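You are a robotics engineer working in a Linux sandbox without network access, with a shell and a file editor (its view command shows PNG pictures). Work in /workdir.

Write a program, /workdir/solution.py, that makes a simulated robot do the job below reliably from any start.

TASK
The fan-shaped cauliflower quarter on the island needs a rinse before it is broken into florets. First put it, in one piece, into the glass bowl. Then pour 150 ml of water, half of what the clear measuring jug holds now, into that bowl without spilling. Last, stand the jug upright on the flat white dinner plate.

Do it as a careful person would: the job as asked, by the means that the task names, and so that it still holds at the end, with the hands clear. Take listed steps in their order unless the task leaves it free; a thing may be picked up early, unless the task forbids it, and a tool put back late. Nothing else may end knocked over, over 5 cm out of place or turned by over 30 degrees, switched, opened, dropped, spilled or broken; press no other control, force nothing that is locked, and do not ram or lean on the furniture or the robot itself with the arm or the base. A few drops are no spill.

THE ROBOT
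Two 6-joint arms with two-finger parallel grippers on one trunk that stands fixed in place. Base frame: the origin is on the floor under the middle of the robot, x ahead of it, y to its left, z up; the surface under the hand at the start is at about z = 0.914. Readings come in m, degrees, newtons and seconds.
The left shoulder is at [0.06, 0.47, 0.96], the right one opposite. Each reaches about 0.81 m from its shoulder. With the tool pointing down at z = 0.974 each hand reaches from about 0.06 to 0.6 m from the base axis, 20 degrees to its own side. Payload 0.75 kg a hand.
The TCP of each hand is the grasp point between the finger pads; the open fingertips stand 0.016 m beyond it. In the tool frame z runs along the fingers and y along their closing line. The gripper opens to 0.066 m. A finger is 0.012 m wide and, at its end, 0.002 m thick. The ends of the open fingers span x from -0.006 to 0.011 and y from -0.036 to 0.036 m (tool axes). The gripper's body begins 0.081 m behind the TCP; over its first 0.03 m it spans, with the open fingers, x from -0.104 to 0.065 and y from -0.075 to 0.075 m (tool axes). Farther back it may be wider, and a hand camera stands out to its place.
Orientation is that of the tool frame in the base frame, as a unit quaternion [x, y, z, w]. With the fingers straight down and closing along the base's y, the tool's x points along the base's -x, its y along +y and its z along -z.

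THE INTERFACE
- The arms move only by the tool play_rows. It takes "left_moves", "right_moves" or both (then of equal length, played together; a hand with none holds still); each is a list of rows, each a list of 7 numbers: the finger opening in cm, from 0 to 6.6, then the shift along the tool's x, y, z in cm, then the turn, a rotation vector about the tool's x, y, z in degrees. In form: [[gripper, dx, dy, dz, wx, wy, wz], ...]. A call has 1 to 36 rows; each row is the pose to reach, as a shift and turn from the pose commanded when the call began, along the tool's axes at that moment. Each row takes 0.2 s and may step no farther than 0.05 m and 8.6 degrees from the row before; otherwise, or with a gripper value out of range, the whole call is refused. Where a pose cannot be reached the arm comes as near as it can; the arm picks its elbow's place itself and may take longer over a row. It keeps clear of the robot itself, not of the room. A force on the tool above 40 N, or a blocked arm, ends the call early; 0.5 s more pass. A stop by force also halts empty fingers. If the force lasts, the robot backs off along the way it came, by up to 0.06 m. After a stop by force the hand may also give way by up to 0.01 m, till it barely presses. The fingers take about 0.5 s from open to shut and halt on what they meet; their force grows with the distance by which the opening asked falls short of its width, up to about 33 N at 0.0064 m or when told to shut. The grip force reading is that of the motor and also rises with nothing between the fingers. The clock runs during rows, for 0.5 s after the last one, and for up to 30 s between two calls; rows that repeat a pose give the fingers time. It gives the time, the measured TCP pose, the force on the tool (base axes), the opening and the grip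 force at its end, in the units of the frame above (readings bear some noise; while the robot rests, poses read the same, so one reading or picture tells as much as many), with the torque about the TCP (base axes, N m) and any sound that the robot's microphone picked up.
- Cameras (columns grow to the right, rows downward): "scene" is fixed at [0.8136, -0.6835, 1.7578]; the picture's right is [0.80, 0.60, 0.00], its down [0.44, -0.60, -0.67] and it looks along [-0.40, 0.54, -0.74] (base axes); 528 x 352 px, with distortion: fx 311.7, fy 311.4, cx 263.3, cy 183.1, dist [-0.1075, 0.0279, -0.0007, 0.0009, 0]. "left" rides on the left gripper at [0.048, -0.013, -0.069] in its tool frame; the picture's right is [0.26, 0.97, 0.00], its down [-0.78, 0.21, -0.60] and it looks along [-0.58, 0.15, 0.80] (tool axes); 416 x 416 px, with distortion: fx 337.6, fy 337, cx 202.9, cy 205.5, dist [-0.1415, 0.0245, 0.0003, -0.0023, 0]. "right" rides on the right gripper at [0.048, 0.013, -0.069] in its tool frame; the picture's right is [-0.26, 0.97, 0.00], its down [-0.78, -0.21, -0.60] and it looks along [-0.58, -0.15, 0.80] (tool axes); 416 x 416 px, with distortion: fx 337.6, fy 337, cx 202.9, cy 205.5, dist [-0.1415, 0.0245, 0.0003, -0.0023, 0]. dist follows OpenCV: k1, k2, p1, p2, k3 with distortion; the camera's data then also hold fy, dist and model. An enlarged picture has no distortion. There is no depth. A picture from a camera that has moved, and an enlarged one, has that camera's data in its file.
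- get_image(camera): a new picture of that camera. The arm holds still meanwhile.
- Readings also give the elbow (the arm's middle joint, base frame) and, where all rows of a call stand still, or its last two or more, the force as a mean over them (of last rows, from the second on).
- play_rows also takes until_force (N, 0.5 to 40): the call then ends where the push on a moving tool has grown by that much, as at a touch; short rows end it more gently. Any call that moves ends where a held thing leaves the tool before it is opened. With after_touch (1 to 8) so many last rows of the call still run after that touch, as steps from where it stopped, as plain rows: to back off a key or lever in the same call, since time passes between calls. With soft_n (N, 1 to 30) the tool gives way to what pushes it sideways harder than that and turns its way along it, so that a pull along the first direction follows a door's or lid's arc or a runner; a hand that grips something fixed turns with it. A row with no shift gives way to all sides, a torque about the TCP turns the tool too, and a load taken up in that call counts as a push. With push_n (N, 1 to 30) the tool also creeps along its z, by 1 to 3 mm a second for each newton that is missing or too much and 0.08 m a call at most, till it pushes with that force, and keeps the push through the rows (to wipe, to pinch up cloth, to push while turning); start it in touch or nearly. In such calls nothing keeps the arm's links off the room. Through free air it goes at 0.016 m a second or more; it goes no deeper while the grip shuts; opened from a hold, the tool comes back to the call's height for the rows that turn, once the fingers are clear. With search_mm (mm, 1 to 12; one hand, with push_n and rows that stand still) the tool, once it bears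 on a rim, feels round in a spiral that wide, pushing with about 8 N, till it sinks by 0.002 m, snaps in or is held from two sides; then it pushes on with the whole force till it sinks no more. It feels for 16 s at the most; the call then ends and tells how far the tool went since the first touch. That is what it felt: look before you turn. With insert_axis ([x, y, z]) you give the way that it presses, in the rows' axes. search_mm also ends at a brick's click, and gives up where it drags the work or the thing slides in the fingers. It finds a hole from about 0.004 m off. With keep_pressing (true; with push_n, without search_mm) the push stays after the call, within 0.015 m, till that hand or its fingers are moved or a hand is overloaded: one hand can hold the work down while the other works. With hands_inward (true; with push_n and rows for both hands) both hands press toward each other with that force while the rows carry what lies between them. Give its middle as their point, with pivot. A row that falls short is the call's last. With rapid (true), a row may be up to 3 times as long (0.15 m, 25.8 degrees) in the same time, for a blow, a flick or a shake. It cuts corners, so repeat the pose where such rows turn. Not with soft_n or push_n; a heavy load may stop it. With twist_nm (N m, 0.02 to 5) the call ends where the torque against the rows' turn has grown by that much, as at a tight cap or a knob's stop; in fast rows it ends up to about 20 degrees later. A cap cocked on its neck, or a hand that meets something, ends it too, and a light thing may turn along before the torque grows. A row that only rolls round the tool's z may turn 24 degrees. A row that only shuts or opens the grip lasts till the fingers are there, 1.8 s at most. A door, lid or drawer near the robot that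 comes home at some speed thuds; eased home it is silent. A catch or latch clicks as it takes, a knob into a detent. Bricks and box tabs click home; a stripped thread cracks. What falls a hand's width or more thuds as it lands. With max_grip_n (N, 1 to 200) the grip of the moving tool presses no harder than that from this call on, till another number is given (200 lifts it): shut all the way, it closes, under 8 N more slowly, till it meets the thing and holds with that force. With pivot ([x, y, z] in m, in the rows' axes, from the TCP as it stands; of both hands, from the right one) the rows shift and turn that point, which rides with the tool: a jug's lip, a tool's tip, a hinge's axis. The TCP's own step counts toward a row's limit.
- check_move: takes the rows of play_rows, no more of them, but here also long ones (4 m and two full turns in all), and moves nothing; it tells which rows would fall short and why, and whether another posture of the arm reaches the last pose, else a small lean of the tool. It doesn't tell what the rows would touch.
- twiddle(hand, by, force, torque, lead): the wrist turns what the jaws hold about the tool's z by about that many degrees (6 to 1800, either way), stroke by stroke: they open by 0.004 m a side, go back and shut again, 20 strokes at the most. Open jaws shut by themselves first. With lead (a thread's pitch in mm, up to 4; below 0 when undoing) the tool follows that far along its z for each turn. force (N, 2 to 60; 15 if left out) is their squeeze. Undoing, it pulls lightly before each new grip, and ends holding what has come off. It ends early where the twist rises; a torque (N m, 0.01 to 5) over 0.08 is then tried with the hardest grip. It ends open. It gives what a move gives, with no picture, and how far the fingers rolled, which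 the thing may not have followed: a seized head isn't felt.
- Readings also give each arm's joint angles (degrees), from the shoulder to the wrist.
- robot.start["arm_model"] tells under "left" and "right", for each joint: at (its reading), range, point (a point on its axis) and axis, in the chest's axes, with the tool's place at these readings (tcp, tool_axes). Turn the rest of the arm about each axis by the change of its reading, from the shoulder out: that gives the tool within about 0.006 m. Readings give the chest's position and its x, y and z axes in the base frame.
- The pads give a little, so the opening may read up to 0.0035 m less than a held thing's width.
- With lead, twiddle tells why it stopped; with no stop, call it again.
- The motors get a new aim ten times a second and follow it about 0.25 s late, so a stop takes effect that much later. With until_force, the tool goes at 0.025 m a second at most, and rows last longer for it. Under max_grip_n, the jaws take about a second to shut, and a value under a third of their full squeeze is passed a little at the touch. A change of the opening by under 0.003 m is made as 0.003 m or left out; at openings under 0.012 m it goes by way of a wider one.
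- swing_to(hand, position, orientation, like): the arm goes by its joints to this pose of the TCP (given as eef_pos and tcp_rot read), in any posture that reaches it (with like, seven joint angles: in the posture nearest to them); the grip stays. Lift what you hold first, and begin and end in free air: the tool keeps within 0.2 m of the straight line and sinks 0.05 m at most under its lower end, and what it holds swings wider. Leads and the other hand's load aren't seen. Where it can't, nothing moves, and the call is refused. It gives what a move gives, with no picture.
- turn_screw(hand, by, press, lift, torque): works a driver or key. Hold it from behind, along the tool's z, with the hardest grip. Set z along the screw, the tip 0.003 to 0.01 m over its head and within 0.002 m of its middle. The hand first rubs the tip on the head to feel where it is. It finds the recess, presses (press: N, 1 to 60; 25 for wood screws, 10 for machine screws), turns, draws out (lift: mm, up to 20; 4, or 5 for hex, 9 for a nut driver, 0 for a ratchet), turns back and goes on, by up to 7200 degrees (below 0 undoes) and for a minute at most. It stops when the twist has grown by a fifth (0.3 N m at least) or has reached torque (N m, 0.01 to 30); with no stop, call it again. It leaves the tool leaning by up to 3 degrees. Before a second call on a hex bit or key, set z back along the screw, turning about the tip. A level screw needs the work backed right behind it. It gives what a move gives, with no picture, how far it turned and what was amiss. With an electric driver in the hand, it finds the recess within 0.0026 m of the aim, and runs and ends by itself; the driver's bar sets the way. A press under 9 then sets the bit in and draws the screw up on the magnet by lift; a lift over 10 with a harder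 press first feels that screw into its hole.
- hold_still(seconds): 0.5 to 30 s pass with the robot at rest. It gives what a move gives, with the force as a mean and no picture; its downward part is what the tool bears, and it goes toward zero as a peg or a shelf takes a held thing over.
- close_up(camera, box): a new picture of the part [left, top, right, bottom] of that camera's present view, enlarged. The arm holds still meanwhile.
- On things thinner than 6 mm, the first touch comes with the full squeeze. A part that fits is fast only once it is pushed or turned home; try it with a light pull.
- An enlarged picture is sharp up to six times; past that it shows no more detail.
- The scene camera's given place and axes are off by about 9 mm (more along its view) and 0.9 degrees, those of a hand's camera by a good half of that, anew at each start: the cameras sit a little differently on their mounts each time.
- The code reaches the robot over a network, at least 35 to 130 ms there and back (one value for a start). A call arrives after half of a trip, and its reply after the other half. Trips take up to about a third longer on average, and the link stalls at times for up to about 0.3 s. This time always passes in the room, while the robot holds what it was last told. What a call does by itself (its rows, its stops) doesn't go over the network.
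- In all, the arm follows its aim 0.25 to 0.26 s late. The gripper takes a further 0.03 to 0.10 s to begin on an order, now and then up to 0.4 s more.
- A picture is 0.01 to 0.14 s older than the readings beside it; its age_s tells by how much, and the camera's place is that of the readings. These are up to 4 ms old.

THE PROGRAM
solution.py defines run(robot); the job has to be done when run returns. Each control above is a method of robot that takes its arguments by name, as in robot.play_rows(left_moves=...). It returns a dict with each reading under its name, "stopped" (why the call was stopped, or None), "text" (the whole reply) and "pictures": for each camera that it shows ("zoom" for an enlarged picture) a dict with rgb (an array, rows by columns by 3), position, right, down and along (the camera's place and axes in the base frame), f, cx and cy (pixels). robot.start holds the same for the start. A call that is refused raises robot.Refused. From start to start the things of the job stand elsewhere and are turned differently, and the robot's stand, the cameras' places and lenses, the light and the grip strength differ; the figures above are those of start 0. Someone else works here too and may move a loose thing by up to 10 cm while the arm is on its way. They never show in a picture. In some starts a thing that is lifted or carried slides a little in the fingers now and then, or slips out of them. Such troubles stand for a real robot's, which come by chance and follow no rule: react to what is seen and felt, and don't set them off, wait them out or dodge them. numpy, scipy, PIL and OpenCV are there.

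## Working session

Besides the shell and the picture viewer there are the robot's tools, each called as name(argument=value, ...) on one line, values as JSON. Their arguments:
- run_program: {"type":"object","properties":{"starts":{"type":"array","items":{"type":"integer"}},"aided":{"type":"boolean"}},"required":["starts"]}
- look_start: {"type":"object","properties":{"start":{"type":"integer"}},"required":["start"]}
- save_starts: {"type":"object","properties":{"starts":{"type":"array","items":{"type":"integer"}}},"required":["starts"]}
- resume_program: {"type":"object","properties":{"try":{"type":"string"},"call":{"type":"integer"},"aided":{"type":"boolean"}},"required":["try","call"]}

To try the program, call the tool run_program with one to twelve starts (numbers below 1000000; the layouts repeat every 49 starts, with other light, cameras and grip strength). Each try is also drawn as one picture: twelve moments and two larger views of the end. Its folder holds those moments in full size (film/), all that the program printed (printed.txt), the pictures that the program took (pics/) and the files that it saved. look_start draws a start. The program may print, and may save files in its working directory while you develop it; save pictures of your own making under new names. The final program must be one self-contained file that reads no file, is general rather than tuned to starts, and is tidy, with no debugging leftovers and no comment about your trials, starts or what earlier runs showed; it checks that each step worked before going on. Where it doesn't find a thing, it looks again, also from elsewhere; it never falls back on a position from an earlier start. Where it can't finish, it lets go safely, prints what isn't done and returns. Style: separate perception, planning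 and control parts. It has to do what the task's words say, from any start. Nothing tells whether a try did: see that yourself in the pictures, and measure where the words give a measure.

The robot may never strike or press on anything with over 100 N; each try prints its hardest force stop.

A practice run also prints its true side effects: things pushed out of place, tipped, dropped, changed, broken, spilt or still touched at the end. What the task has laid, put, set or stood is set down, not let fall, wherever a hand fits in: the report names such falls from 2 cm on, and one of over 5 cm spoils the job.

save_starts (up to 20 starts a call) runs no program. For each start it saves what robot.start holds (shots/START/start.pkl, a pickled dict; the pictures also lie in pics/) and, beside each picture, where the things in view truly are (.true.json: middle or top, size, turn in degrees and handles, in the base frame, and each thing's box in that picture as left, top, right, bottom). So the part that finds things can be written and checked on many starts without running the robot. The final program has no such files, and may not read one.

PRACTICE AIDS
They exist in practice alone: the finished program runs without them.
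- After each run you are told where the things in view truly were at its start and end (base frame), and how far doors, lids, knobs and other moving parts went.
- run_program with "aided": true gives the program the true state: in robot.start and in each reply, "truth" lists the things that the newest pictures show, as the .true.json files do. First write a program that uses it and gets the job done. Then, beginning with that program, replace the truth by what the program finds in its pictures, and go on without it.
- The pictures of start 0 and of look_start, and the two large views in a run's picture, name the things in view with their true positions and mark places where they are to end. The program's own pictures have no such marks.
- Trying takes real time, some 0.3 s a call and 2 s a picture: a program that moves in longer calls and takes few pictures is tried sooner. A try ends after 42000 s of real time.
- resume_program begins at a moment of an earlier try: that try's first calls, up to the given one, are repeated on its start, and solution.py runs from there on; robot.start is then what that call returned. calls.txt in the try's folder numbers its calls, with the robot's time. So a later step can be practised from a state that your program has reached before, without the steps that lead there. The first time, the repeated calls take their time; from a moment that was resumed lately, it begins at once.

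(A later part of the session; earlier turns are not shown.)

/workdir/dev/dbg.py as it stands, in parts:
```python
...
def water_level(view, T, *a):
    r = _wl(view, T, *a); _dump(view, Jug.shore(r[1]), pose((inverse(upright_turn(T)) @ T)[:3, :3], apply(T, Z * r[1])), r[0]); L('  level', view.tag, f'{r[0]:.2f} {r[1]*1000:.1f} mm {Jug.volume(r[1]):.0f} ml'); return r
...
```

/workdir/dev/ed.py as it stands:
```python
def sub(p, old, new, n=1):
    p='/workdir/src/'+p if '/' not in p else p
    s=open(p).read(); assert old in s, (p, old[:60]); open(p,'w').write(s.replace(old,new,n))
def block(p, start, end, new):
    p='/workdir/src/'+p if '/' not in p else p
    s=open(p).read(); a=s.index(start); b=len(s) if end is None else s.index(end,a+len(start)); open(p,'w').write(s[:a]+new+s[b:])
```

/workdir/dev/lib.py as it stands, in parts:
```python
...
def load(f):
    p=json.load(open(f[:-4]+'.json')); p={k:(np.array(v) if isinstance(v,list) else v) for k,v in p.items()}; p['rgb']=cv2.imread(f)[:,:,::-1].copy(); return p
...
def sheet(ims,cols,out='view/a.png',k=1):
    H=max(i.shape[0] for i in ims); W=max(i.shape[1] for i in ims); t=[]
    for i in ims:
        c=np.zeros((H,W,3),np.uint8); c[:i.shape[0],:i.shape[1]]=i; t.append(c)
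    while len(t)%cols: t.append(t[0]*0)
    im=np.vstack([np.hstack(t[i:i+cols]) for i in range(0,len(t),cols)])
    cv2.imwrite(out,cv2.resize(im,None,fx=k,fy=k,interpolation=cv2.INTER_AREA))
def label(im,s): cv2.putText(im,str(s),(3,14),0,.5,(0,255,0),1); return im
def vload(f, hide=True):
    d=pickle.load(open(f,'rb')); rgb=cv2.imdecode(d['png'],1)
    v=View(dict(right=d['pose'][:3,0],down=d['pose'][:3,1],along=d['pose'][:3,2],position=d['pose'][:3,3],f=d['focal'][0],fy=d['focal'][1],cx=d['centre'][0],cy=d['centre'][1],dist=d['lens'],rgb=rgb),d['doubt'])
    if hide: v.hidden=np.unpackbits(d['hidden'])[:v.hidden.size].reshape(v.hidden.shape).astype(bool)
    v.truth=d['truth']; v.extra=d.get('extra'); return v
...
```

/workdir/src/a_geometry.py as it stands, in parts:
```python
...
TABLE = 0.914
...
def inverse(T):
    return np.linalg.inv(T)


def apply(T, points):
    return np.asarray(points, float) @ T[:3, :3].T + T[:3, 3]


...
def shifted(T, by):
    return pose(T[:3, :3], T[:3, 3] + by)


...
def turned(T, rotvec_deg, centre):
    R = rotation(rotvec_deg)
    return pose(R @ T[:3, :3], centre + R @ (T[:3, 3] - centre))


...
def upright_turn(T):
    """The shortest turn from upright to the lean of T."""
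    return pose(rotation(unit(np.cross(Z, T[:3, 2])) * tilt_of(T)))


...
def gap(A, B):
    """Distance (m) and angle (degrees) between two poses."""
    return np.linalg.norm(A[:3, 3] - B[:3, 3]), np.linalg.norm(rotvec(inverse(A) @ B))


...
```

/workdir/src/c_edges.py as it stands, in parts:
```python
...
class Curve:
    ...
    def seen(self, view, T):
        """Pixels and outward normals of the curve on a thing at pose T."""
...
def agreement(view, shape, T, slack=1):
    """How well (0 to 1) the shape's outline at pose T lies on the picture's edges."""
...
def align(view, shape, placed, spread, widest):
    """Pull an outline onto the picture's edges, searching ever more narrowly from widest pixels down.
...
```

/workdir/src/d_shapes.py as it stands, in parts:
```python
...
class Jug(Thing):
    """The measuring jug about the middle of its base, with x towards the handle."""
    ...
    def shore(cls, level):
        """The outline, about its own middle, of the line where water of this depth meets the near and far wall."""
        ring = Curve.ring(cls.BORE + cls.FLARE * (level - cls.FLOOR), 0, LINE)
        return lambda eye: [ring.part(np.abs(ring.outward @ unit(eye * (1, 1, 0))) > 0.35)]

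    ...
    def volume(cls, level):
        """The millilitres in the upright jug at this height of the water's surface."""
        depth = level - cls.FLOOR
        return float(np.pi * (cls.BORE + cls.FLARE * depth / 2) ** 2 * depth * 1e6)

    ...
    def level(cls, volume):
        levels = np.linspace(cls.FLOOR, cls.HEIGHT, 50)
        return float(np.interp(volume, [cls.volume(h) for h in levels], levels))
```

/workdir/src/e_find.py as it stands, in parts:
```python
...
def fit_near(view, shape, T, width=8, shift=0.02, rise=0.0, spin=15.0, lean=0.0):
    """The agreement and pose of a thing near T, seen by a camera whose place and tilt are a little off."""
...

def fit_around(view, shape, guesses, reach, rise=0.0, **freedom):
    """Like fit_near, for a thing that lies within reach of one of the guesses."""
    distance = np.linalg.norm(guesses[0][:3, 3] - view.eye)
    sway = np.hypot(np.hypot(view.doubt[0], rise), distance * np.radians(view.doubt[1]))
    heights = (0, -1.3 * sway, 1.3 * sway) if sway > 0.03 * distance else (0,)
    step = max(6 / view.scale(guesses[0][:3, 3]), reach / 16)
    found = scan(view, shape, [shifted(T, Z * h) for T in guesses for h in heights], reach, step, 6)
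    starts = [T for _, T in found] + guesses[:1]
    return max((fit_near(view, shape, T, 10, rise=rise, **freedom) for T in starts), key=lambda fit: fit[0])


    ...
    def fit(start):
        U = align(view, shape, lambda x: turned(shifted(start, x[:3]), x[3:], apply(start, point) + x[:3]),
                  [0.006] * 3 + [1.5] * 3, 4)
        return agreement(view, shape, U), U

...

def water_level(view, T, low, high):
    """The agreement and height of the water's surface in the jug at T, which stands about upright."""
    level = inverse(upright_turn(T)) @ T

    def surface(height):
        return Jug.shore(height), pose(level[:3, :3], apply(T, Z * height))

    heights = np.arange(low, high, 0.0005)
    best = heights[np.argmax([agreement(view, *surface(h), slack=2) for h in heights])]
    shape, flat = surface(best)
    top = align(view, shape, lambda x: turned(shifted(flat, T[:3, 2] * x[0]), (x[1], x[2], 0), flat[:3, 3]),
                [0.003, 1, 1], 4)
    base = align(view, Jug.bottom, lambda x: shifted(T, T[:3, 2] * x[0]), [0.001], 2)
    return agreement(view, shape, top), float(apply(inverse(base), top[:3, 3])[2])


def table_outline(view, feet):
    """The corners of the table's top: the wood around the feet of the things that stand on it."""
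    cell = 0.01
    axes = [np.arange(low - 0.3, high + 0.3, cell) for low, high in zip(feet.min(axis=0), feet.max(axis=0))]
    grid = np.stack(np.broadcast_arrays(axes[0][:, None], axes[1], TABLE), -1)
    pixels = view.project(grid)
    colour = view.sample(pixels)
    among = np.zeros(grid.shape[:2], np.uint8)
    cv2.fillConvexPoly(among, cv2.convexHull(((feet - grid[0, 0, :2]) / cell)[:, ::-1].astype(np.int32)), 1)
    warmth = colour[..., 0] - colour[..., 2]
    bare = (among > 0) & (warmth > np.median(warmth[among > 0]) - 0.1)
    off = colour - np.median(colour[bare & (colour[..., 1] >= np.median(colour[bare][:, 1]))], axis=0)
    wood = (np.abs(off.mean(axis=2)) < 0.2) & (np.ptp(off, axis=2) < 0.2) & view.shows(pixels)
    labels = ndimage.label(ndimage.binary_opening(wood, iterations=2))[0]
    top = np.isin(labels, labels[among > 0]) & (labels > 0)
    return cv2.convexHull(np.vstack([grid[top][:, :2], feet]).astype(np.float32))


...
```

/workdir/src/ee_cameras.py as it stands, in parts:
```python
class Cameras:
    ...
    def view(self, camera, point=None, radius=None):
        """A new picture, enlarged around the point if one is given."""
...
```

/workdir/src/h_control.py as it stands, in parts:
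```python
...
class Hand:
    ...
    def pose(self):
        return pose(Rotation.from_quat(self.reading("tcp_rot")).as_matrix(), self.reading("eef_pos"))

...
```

```bash
cd /workdir; cat > /tmp/a.py <<'E'
exec(open('dev/lib.py').read())
ims=[]
for r,t in (('046_start50','063r'),('046_start50','171r'),('046_start53','058r'),('046_start53','166r'),('045_start58','039r'),('045_start63','056l'),('045_start54','060r'),('046_start58','032r')):
    v=vload(f'runs/{r}/v{t}.pkl'); ims.append(label(v.rgb[:,:,::-1].copy(),r+t))
sheet(ims,4,k=.85)
E
python3 /tmp/a.py
```

```text
(no output)
```

View /workdir/view/a.png

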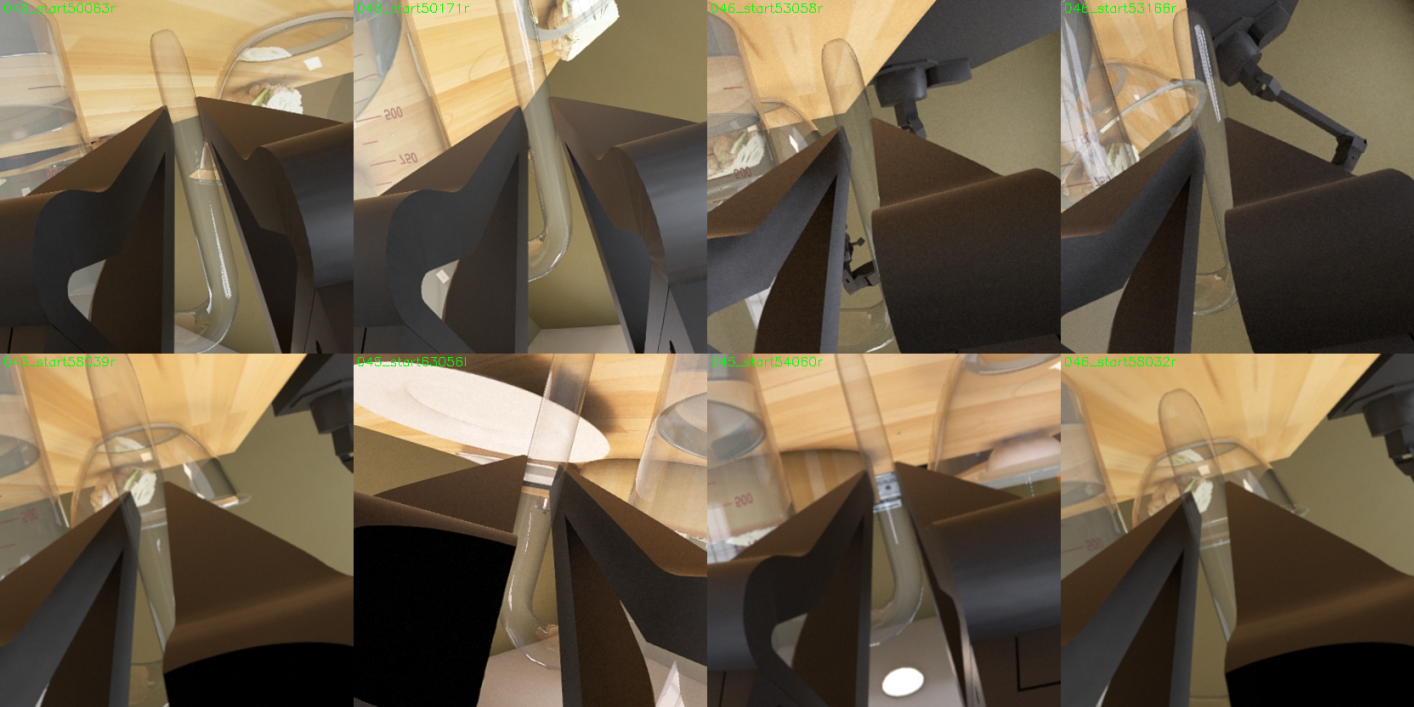

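```bash
cd /workdir; for r in runs/036_*; do echo -n "${r#runs/036_start}: "; grep -E " REL " $r/log.txt | sed -E 's/.*REL ([0-9]+[slr]) ([0-9.]+) err \[([-0-9]+), ([-0-9]+), ([-0-9]+)\] z seen\/fk \[([-0-9]+), ([-0-9]+)\].*tilt ([0-9.]+)\/([0-9]+).*/\6,\7(\8|\9)/' | tr '\n' ' '; echo; done; for r in runs/036_start5{1,3,5,9}; do grep -E "take ok|lift ok|carry ok|tilt ok|set_down ok|left " $r/log.txt | sed -E 's/^\[[0-9]+\] //; s/ ok t=([0-9]+).*/@\1/; s/ goal.*next/>/' | tr '\n' ' '; echo; done
```

```text
50: -7,8(4.1|5) -3,0(3.9|5) -7,2(8.1|9) -4,10(9.8|11) -15,-6(1.9|2) 
51: -8,-2(1.8|2) -7,-4(0.6|1) -6,-4(0.9|1) -11,-9(3.5|3) 
52: -14,-1(0.6|1) -15,-5(1.1|1) -16,-6(0.9|1) -14,5(5.2|5) -14,-2(11.3|11) 
53: -12,-14(5.7|5) -13,-6(4.7|4) -13,5(6.3|6) -14,4(6.4|6) -10,5(7.0|7) 
54: -12,-6(3.2|1) -19,-5(2.8|3) -16,-7(3.7|3) -20,-7(4.2|4) -18,4(5.2|6) -18,-2(4.4|5) 
55: -15,1(6.1|7) -10,-10(3.8|4) -16,-10(4.5|4) -16,-5(1.6|1) 
56: -15,-4(0.9|0) -12,-8(0.6|0) -13,-8(0.6|1) -13,0(0.1|1) -6,1(4.0|4) 
57: -15,-4(6.2|6) 
58: 
59: -7,-5(1.2|2) -6,-6(0.8|1) -7,0(0.1|0) -8,-3(1.9|1) 
60: -10,7(9.0|3) 
63: -12,11(9.1|9) 
choose Cradle left 0 choose Pinch left 0 take@136 take@186 lift@192 carry@202 set_down@217 plan left handle 225 [0.285, 0.038, 0.966] yaw -135 tilt 0.0 h 0.07 plan left handle 225 [0.307, 0.017, 0.966] yaw -135 tilt 0.0 h 0.07 take@258 lift@275 plan left handle 225 [0.292, 0.018, 0.966] yaw -135 tilt 0.0 h 0.07 carry@290 left 305> 64.7 tilt@318 left 212> 67.8 tilt@349 left 161> None plan left handle None [0.377, -0.033, 0.914] yaw 180 tilt 0.0 h 0.07 carry@363 set_down@380 take@418 lift@423 carry@432 set_down@450 
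choose Cradle left 0 choose Pinch left 0 take@127 lift@132 carry@139 set_down@157 take@196 lift@202 carry@215 left 310> 64.3 tilt@253 left 246> 68.4 tilt@294 left 193> 70.6 tilt@357 left 137> None carry@379 set_down@402 
choose Cradle left 0 choose Pinch left 0 take@146 lift@152 carry@158 set_down@176 plan left handle 225 [0.375, 0.012, 0.966] yaw -135 tilt 0.0 h 0.07 plan left handle 225 [0.366, 0.016, 0.966] yaw -135 tilt 0.0 h 0.07 take@215 lift@219 plan left handle 225 [0.363, 0.019, 0.966] yaw -135 tilt 0.0 h 0.07 carry@226 left 314> 64.1 tilt@253 left 266> 68.7 tilt@281 left 170> None plan left handle None [0.445, -0.046, 0.914] yaw -171 tilt 0.0 h 0.07 carry@293 set_down@311 take@346 lift@351 carry@358 set_down@380 
choose Cradle left 0 choose Pinch left 0 take@125 take@173 lift@179 carry@189 set_down@204 plan left handle 225 [0.407, 0.047, 0.966] yaw -135 tilt 0.0 h 0.07 plan left handle 225 [0.411, 0.033, 0.966] yaw -135 tilt 0.0 h 0.07 take@239 lift@262 plan left handle 225 [0.417, 0.046, 0.966] yaw -135 tilt 0.0 h 0.07 carry@275 left 308> 64.4 tilt@308 left 249> 68.7 tilt@344 left 166> None plan left handle None [0.393, 0.034, 0.914] yaw -150 tilt 0.0 h 0.07 carry@356 set_down@372 take@411 lift@417 carry@425 set_down@442 
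```

```bash
cd /workdir; cat > /tmp/a.py <<'E'
exec(open('dev/lib.py').read())
import re
for run in sorted(glob.glob('runs/036_*')):
    log=open(run+'/log.txt').read().split('\n')
    first=[l for l in log if ' left ' in l and 'goal' in l]
    n0=int(first[0][1:].split(']')[0]) if first else 9999
    out=[]
    for f in sorted(glob.glob(run+'/f*s_*.pkl')):
        name,g,(sc,T)=pickle.load(open(f,'rb')); tag=f.split('/f')[-1].split('_')[0]
        if name!='fit_jug' or int(tag[:-1])>n0 or sc<.4: continue
        v=vload(f'{run}/v{tag}.pkl'); s,l=water_level(v,T,Jug.level(230),Jug.level(370)); out.append(f'{Jug.volume(l):.0f}({s:.2f},z{(T[2,3]-TABLE)*1000:.0f})')
    print(run[-2:],' '.join(out[:7]),'|',[re.findall(r'level \S+ (\S+) \S+ mm (\d+)',l)[0] for l in log if '  level' in l][:3])
E
python3 /tmp/a.py
```

```text
50 308(0.84,z-3) 308(0.85,z-2) 307(0.84,z-1) 307(0.84,z-1) 310(0.85,z-5) 310(0.83,z-4) 311(0.82,z-4) | [('0.85', '305'), ('0.84', '305'), ('0.80', '289')]
51 299(0.79,z-4) 298(0.80,z-3) 301(0.81,z-7) 300(0.77,z-7) | [('0.88', '305'), ('0.87', '304'), ('0.89', '212')]
52 291(0.83,z-24) 292(0.84,z-21) 300(0.84,z-18) | [('0.82', '308'), ('0.83', '309'), ('0.74', '245')]
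53 304(0.84,z-14) 305(0.85,z-15) 308(0.81,z-14) | [('0.83', '310'), ('0.84', '310'), ('0.85', '246')]
54 299(0.92,z-33) 297(0.93,z-33) 288(0.88,z-27) 293(0.90,z-30) 293(0.89,z-30) | [('0.84', '276'), ('0.83', '287'), ('0.84', '278')]
55 302(0.87,z-7) 301(0.87,z-7) 293(0.86,z-6) | [('0.86', '313'), ('0.86', '314'), ('0.85', '267')]
56 305(0.82,z-11) 307(0.81,z-10) 308(0.86,z-6) | [('0.83', '299'), ('0.82', '299'), ('0.84', '251')]
57 302(0.87,z-8) 303(0.86,z-8) 303(0.86,z-8) 302(0.88,z-11) | [('0.91', '314'), ('0.92', '314')]
58 303(0.83,z6) 303(0.82,z6) 295(0.84,z8) 320(0.31,z-28) 330(0.32,z-17) 339(0.30,z-36) 365(0.31,z-37) | []
59 302(0.83,z15) 300(0.84,z15) 302(0.82,z14) 307(0.72,z14) | [('0.72', '307'), ('0.71', '310'), ('0.76', '251')]
60 304(0.90,z-15) 301(0.90,z-13) 303(0.88,z-13) 306(0.85,z-16) | [('0.53', '18'), ('0.52', '20'), ('0.38', '31')]
63 302(0.83,z-6) 301(0.84,z-5) 302(0.83,z-4) 293(0.77,z-2) 301(0.78,z-5) 303(0.81,z-6) | [('0.79', '308'), ('0.78', '306')]
```

```bash
cd /workdir; cat > /tmp/a.py <<'E'
exec(open('dev/lib.py').read())
import re
for run in sorted(glob.glob('runs/036_*')):
    log=open(run+'/log.txt').read().split('\n')
    lefts=[l for l in log if ' left ' in l and 'goal' in l]
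    if not lefts: continue
    n0=int(lefts[-1][1:].split(']')[0])
    out=[]
    for f in sorted(glob.glob(run+'/f*s_*.pkl')):
        name,g,(sc,T)=pickle.load(open(f,'rb')); tag=f.split('/f')[-1].split('_')[0]
        if name!='fit_jug' or int(tag[:-1])<n0 or sc<.4: continue
        v=vload(f'{run}/v{tag}.pkl'); s,l=water_level(v,T,Jug.level(90),Jug.level(230)); out.append(f'{Jug.volume(l):.0f}({s:.2f},z{(T[2,3]-TABLE)*1000:.0f})')
    print(run[-2:],' '.join(out[:7]),'|',[re.findall(r'left (\d+)',l)[0] for l in lefts])
E
python3 /tmp/a.py
```

```text
50 159(0.82,z-5) 160(0.85,z-5) 165(0.70,z-2) | ['305', '288', '195', '154']
51 160(0.87,z-7) 159(0.86,z-8) 149(0.77,z4) | ['305', '212', '161']
52 157(0.78,z-21) 155(0.77,z-21) 150(0.82,z-20) | ['308', '244', '181', '154']
53 129(0.83,z-7) | ['310', '246', '193', '137']
54 128(0.85,z-33) 130(0.86,z-32) 114(0.76,z-26) | ['278', '183', '192', '145', '124']
55 167(0.86,z-9) 167(0.87,z-8) 174(0.83,z-6) | ['314', '266', '170']
56 142(0.83,z-9) 142(0.83,z-10) 144(0.74,z2) | ['299', '251', '176', '146']
57  | ['314']
59 170(0.83,z15) 170(0.84,z16) 161(0.77,z24) | ['308', '249', '166']
60 235(0.28,z15) 5(0.59,z-19) 6(0.56,z-18) 4(0.50,z-16) 3(0.53,z-16) 4(0.54,z-17) 3(0.52,z-15) | ['19']
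63 113(0.50,z-7) 208(0.44,z35) 130(0.42,z21) 191(0.45,z27) 202(0.46,z35) 101(0.48,z28) 232(0.45,z36) | ['307']
```

```bash
cd /workdir; grep -E "plan |SETBACK|take ok|set_down ok|turn ok|inspect err" runs/036_start50/log.txt | sed -E 's/ g=.*q=/ q=/; s/, /,/g; s/\.0,/,/g' | cut -c1-150 | head -70; for r in runs/036_*; do echo -n "${r: -2}: "; grep -c STOP $r/log.txt | tr '\n' ' '; grep -E "^Setback" $r/printed.txt | cut -c10-45 | sort | uniq -c | tr '\n' ';'; echo; done
```

```text
[74] plan left rim None [0.421,0.041,0.914] yaw 142 tilt 0.0 h 0.0
[78]   inspect err [15,9] 1 from [67,-80,-178] 29 ([0.437,0.038,0.986],81,0,0.914)
[78] plan left rim None [0.45,0.035,0.914] yaw 142 tilt 0.0 h 0.0
[91] take ok t=126 w=0.0058 q=[40,20,75,14,44,-20.0]  ([0.446,0.046,0.989],80,4,0.909)
[91] plan left rim None [0.45,0.035,0.914] yaw 142 tilt 0.0 h 0.0
[97] turn ok t=141   ([0.436,0.049,0.986],139,0,0.914)
[100] plan left rim None [0.463,0.049,0.914] yaw 167 tilt 0.0 h 0.0
[104]   inspect err [6,-1] -2 from [63,32,-172] 29 ([0.436,0.049,0.986],139,0,0.914)
[104] plan left rim None [0.451,0.041,0.914] yaw 167 tilt 0.0 h 0.0
[116] take ok t=165 w=0.0058 q=[44,16,82,34,53,-52.0]  ([0.431,0.051,0.988],142,2,0.912)
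[116] plan left rim None [0.446,0.033,0.914] yaw 167 tilt 0.0 h 0.0
[122] turn ok t=178   ([0.421,0.042,0.986],171,0,0.914)
[125] plan right handle None [0.413,-0.003,0.914] yaw -150 tilt 0.0 h 0.07
[129]   inspect err [4,-4] -3 from [-41,-13,-158] 47 ([0.421,0.042,0.986],171,0,0.914)
[129] plan right handle None [0.415,0.001,0.914] yaw -150 tilt 0.0 h 0.07
[153] take ok t=219 w=0.0096 q=[53,19,90,59,22,-60.0]  ([0.435,0.052,0.987],165,1,0.914)
[158] plan right handle None [0.442,-0.003,0.914] yaw -150 tilt 0.0 h 0.07
[174] set_down ok t=250   ([0.413,0,0.986],-153,0,0.914)
[177] plan right handle None [0.442,-0.003,0.914] yaw -150 tilt 0.0 h 0.07
[181]   inspect err [-1,4] -1 from [-56,4,-140] 56 ([0.413,0,0.986],-153,0,0.914)
[181] plan right handle None [0.411,0.003,0.914] yaw -150 tilt 0.0 h 0.07
[204] take ok t=288 w=0.0096 q=[37,19,91,74,63,-100.0]  ([0.419,0.013,0.987],-157,0,0.914)
[209] plan right handle None [0.437,0.005,0.914] yaw -150 tilt 0.0 h 0.07
[222] set_down ok t=314   ([0.408,0.006,0.986],-154,0,0.914)
[225] plan right handle None [0.437,0.006,0.914] yaw -150 tilt 0.0 h 0.07
[229]   inspect err [3,0] 0 from [-55,10,-131] 56 ([0.408,0.006,0.986],-154,0,0.914)
[229] plan right handle None [0.414,0.001,0.914] yaw -150 tilt 0.0 h 0.07
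[250] take ok t=352 w=0.0096 q=[37,19,88,70,65,-96.0]  ([0.412,0.018,0.987],-157,0,0.914)
[254] plan right handle None [0.436,0.004,0.914] yaw -150 tilt 0.0 h 0.07
[268] set_down ok t=378   ([0.406,0.007,0.986],-153,0,0.914)
[271] plan right handle None [0.436,0.004,0.914] yaw -150 tilt 0.0 h 0.07
[275]   inspect err [3,1] -1 from [-54,11,-132] 56 ([0.406,0.007,0.986],-153,0,0.914)
[275] plan right handle None [0.414,0.002,0.914] yaw -150 tilt 0.0 h 0.07
[298] take ok t=419 w=0.0096 q=[38,20,88,70,65,-96.0]  ([0.412,0.02,0.987],-157,0,0.914)
[299] lift SETBACK stopped in row 7 (right hand): the held thing left the tool; the commanded pose is now the measured one
[299] step SETBACK stopped in row 7 (right hand): the held thing left the tool; the commanded pose is now the measured one
[308] plan left handle 210 [0.241,0.145,0.966] yaw -150 tilt 0.0 h 0.07
[312]   inspect err [7,4] -2 from [-46,65,-151] 44 ([0.362,0.013,0.986],-178,0,0.914)
[312] plan left handle 195 [0.203,0.201,0.966] yaw -165 tilt 0.0 h 0.07
[330] take ok t=465 w=0.0099 q=[56,4,113,74,23,-84.0]  ([0.363,0.014,0.987],-176,1,0.914)
[334] plan left handle 210 [0.217,0.143,0.966] yaw -150 tilt 0.0 h 0.07
[397] plan left handle None [0.377,0.031,0.914] yaw -150 tilt 0.0 h 0.07
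[411] set_down ok t=599   ([0.352,0.032,0.986],-139,0,0.914)
[416] plan right handle None [0.423,-0.222,0.922] yaw -165 tilt 0.0 h 0.07
[420]   inspect err [4,2] -2 from [-70,30,-102] 58 ([0.352,0.032,0.986],-139,0,0.914)
[420] plan right handle None [0.426,-0.246,0.922] yaw -165 tilt 0.0 h 0.07
[436] take ok t=632 w=0.0096 q=[40,23,83,67,78,-100.0]  ([0.358,0.04,0.987],-139,1,0.914)
[441] plan right handle None [0.447,-0.248,0.922] yaw -165 tilt 0.0 h 0.07
[462] set_down ok t=669   ([0.406,-0.245,0.993],-166,0,0.92)
50: 1       1 stopped in row 7 (right hand): the h;
51: 0 
52: 0 
53: 0 
54: 1       1 stopped in row 10 (right hand): the ;
55: 0 
56: 0 
57: 1       1 no way was found to move the jug.;      1 stopped in row 17 (left hand): the h;      7 the left camera has no clear view.;
58: 1       1 stopped in row 1 (left hand): the he;      9 the jug is not where it was.;
59: 0 
60: 0       1 the fingers do not hold the jug well;      7 the jug is not where it was.;      1 the water's level is not to be seen.;
63: 2       1 no way was found to move the jug.;      1 stopped in row 3 (left hand): the he;      1 stopped in row 32 (left hand): the h;      3 the jug is not where it was.;      3 the left camera has no clear view.;
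```

```bash
cd /workdir; cat dev/t_routes.py dev/t_pitch.py
```

```text
exec(open('dev/lib.py').read())
import time
st=shot(0); arms=[Arm(h,st) for h in('left','right')]; grips=list(Grip.every(arms)); rng=np.random.default_rng(int(sys.argv[1]))
for s in range(49):
    t=truth(s); q=t['quarter']['centre']; j=t['jug']
    W={Bowl:standing(t['bowl']['centre']),Plate:standing(t['plate']['centre']),Block:standing((q[0]+.291,q[1]-.53)),Jug:standing(np.array(j['centre'])-.012*heading(j['yaw']),j['yaw'])}
    tab=np.float32([(q[0]-.235,q[1]+.12),(q[0]-.235,-1),(1.2,-1),(1.2,q[1]+.12)])
    if sys.argv[1]!='0':
        for _ in range(99):
            k=[Bowl,Plate,Jug][rng.integers(3)]; V=dict(W); V[k]=turned(shifted(W[k],heading(rng.uniform(0,360))*rng.uniform(.05,.1)),Z*rng.uniform(-30,30),W[k][:3,3])
            if clearance(placed_balls([V[Jug]],Jug.BALLS),without(V,Jug))>.01 and V[k][0,3]>q[0]-.235+.06 and level_distance(V[Plate][:3,3],V[Block][:3,3])>.34: W=V; break
    t0=time.time(); R=JugRoutes(grips,[g.price for g in grips],W,tab,W[Jug],np.array(shot(s)['pictures']['scene']['position'])); C=R.chain(True)
    o=[f"{c.grip.arm.side[0]}{'' if c.grip.carries else 'rim'}{'' if c.side is None else 'P'}{yaw_of(c.path[-1]):.0f}{'^' if c.path[1][2,3]>TABLE+.1 else ''}" +(f"({c.grip.arm.solve([J@c.grip.tool for J in c.path+([] if c.side is None else pouring(c.grip.arm,W[Bowl],c.side,R.TILTS))])[2].min()*1000:.0f})" if c.grip.carries else '') for c in C] if C else ['NONE']
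    if sys.argv[1]=='0' or not C or time.time()-t0>4: print(s,f'{R.before[0]:.1f}',*o,f'{time.time()-t0:.0f}s',end=' | ',flush=True)
exec(open('dev/lib.py').read())
import time
Grip.PITCH=float(sys.argv[1]); Grip.DEPTH=float(sys.argv[2])
st=shot(0); arms=[Arm(h,st) for h in('left','right')]; grips=list(Grip.every(arms)); out=[]; N=[]; C0=[]
for s in range(49):
    t=truth(s); q=t['quarter']['centre']; j=t['jug']
    W={Bowl:standing(t['bowl']['centre']),Plate:standing(t['plate']['centre']),Block:standing((q[0]+.291,q[1]-.53)),Jug:standing(np.array(j['centre'])-.012*heading(j['yaw']),j['yaw'])}
    tab=np.float32([(q[0]-.235,q[1]+.12),(q[0]-.235,-1),(1.2,-1),(1.2,q[1]+.12)])
    R=JugRoutes(grips,[g.price for g in grips],W,tab,W[Jug],np.array(shot(s)['pictures']['scene']['position'])); C=R.chain(True)
    o=''.join(f"{c.grip.arm.side[0].upper() if c.grip.carries else c.grip.arm.side[0]}{'' if c.side is None else 'p'}" for c in C) if C else 'NONE'
    out.append(f'{s}:{o}'); 
    if C: N.append(sum(c.grip.carries for c in C)); C0.append(R.before[0])
print(sys.argv[1:],len(N),'holds',np.mean(N).round(2),'cost',np.percentile(C0,[50,90,100]).round(1),*out)
```

```bash
cd /workdir; grep -E "level|REL" runs/036_start60/log.txt | head -5 | cut -c1-170; cat > /tmp/a.py <<'E'
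exec(open('dev/lib.py').read())
import re
ims=[]
for run in sorted(glob.glob('runs/036_*')):
    tags=re.findall(r'  level (\w+) ',open(run+'/log.txt').read())
    for t in tags[:1]+(tags[2:3] if run[-2:] in('54',) else []):
        ims.append(label(cv2.imread(f'{run}/o{t}.jpg')[:,70:-70].copy(),'      '+run[-2:]))
sheet(ims,4,k=.9)
E
python3 /tmp/a.py
```

```text
[195]   level 195s 0.53 4.8 mm 18 ml
[199]   level 199s 0.52 5.1 mm 20 ml
[199]   REL 199s 0.55 err [2, 18, 8] z seen/fk [-10, 7] yaw 12 tilt 9.0/3 chg [-2.8, 8.7, 15.9] shift [18, -6] w 0.0103
[212]   level 212s 0.38 6.5 mm 31 ml
[216]   level 216s 0.30 9.1 mm 51 ml
```

View /workdir/view/a.png

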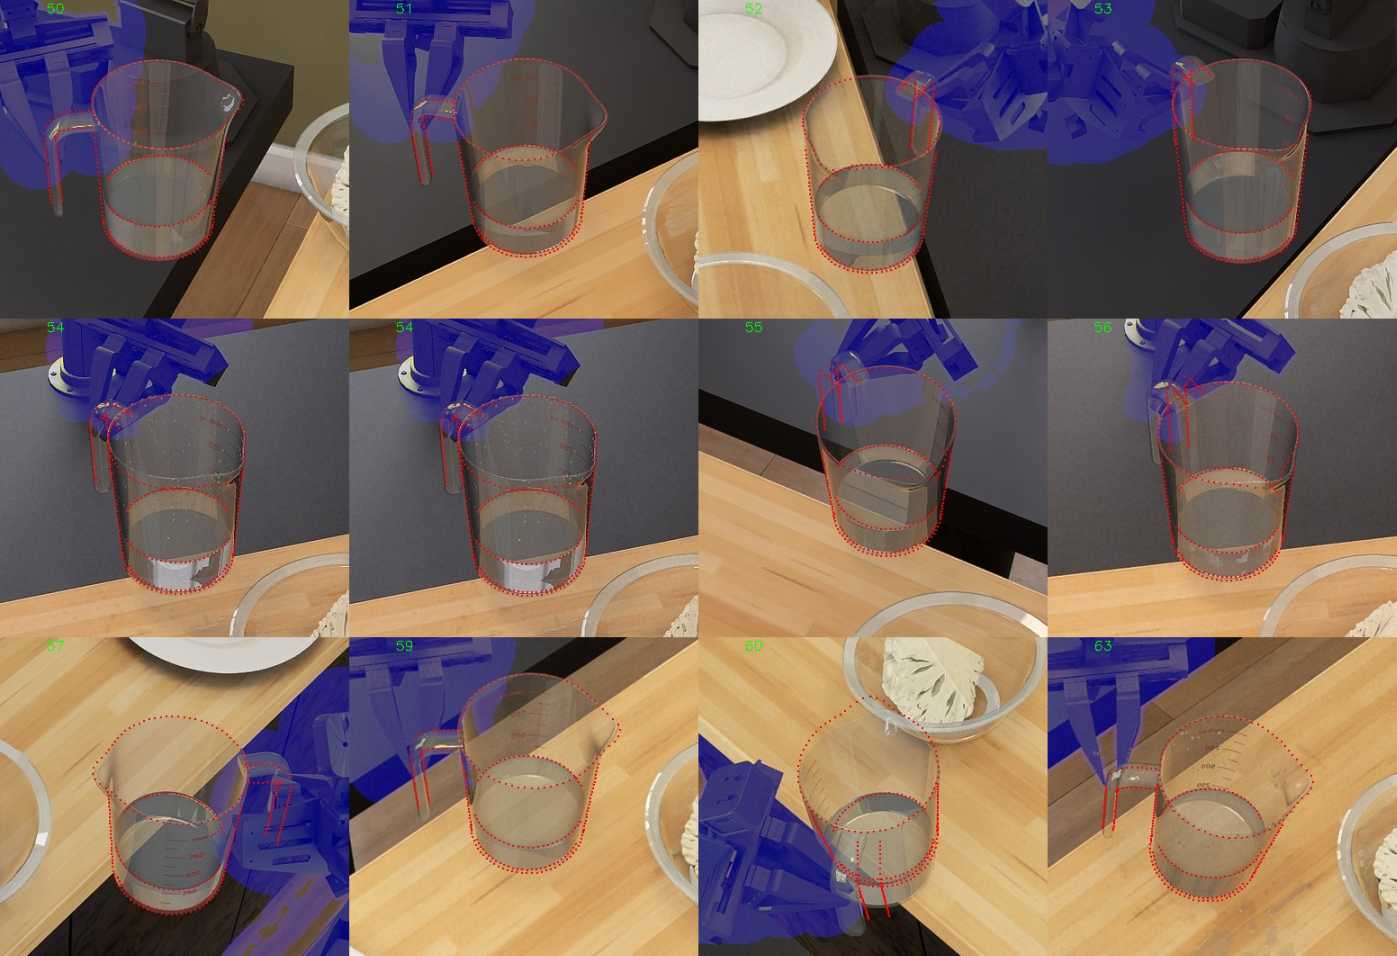

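```bash
cd /workdir; cp -r src /tmp/src036; cp -r src dev/src036; cat > /tmp/e.py <<'E'
exec(open('dev/ed.py').read())
# perception
sub('e_find.py','''def fit_around(view, shape, guesses, reach, rise=0.0, **freedom):
    """Like fit_near, for a thing that lies within reach of one of the guesses."""
''','''def fits_around(view, shape, guesses, reach, rise=0.0, **freedom):
    """Fits like fit_near's, for a thing that lies within reach of one of the guesses."""
''')
sub('e_find.py','''    return max((fit_near(view, shape, T, 10, rise=rise, **freedom) for T in starts), key=lambda fit: fit[0])
''','''    return [fit_near(view, shape, T, 10, rise=rise, **freedom) for T in starts]


def fit_around(view, shape, guesses, reach, **freedom):
    return max(fits_around(view, shape, guesses, reach, **freedom), key=lambda fit: fit[0])
''')
block('e_find.py','def water_level','def table_outline','''def water_in(view, T, least, most):
    """The agreement and the millilitres of the water in the jug at T, which is about upright."""
    level = inverse(upright_turn(T)) @ T

    def surface(height):
        return Jug.shore(height), pose(level[:3, :3], apply(T, Z * height))

    heights = np.arange(Jug.level(least), Jug.level(most), 0.0007)
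    best = heights[np.argmax([agreement(view, *surface(h), slack=2) for h in heights])]
    shape, flat = surface(best)
    top = align(view, shape, lambda x: turned(shifted(flat, T[:3, 2] * x[0]), (x[1], x[2], 0), flat[:3, 3]),
                [0.003, 1, 1], 4)
    base = align(view, Jug.bottom, lambda x: shifted(T, T[:3, 2] * x[0]), [0.001], 2)
    volume = Jug.volume(apply(inverse(base), top[:3, 3])[2])
    return agreement(view, shape, top) * (least < volume < most), volume


Sighting = collections.namedtuple("Sighting", "score pose water_score volume eye", defaults=(0.0, None) * 2 + (None,))


def sight_held_jug(view, guess, least, most):
    """A Sighting of the jug near the guess. Its water decides between fits, as the shore may pass for the base."""
    fits = sorted(fits_around(view, Jug.outline, [guess], 0.045, rise=0.025, lean=6.0, spin=6.0), key=lambda f: -f[0])
    distinct = [fit for i, fit in enumerate(fits) if all(gap(fit[1], T)[0] > 0.01 for _, T in fits[:i])]
    return max((Sighting(score, T, *water_in(view, T, least, most), view.eye) for score, T in distinct[:4]),
               key=lambda seen: seen.score + 0.5 * seen.water_score)


''')
E
python3 /tmp/e.py; cat > /tmp/a.py <<'E'
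exec(open('dev/lib.py').read())
import re,time
for run in sorted(glob.glob('runs/036_*')):
    L=re.findall(r'  level (\w+) (\S+) \S+ mm (\d+)',open(run+'/log.txt').read()); out=[]; t0=time.time()
    for i,(t,sc,ml) in enumerate(L[:8:2] if run[-2:]!='60' else L[:2]):
        if t[-1]!='s': continue
        v=vload(f'{run}/v{t}.pkl'); _,known,(s,base)=pickle.load(open(f'{run}/f{int(t[:-1])-1:03d}s_1.pkl','rb')); _,g,(s0,T0)=pickle.load(open(f'{run}/f{t}_1.pkl','rb'))
        v.pose=pose(place=known[:3,3])@inverse(upright_turn(base))@pose(place=-base[:3,3])@v.pose; v.doubt=(0,.3)
        r=sight_held_jug(v,g,*((245,355) if i==0 or run[-2:]=='60' else (75,355)))
        out.append(f'{s0:.2f}/{ml}->{r.score:.2f},{r.water_score:.2f}/{r.volume:.0f} d{gap(r.pose,T0)[0]*1000:.0f}')
    print(run[-2:],' | '.join(out),f'{(time.time()-t0)/max(1,len(out)):.1f}s')
E
python3 /tmp/a.py
```

```text
Traceback (most recent call last):
  File "/tmp/a.py", line 9, in <module>
    r=sight_held_jug(v,g,*((245,355) if i==0 or run[-2:]=='60' else (75,355)))
  File "/workdir/src/e_find.py", line 98, in sight_held_jug
    return max((Sighting(score, T, *water_in(view, T, least, most), view.eye) for score, T in distinct[:4]),
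  File "/workdir/src/e_find.py", line 98, in <genexpr>
    return max((Sighting(score, T, *water_in(view, T, least, most), view.eye) for score, T in distinct[:4]),
                ~~~~~~~~^^^^^^^^^^^^^^^^^^^^^^^^^^^^^^^^^^^^^^^^^^^^^^^^^^^^^
TypeError: Sighting.__new__() takes 4 positional arguments but 6 were given
```

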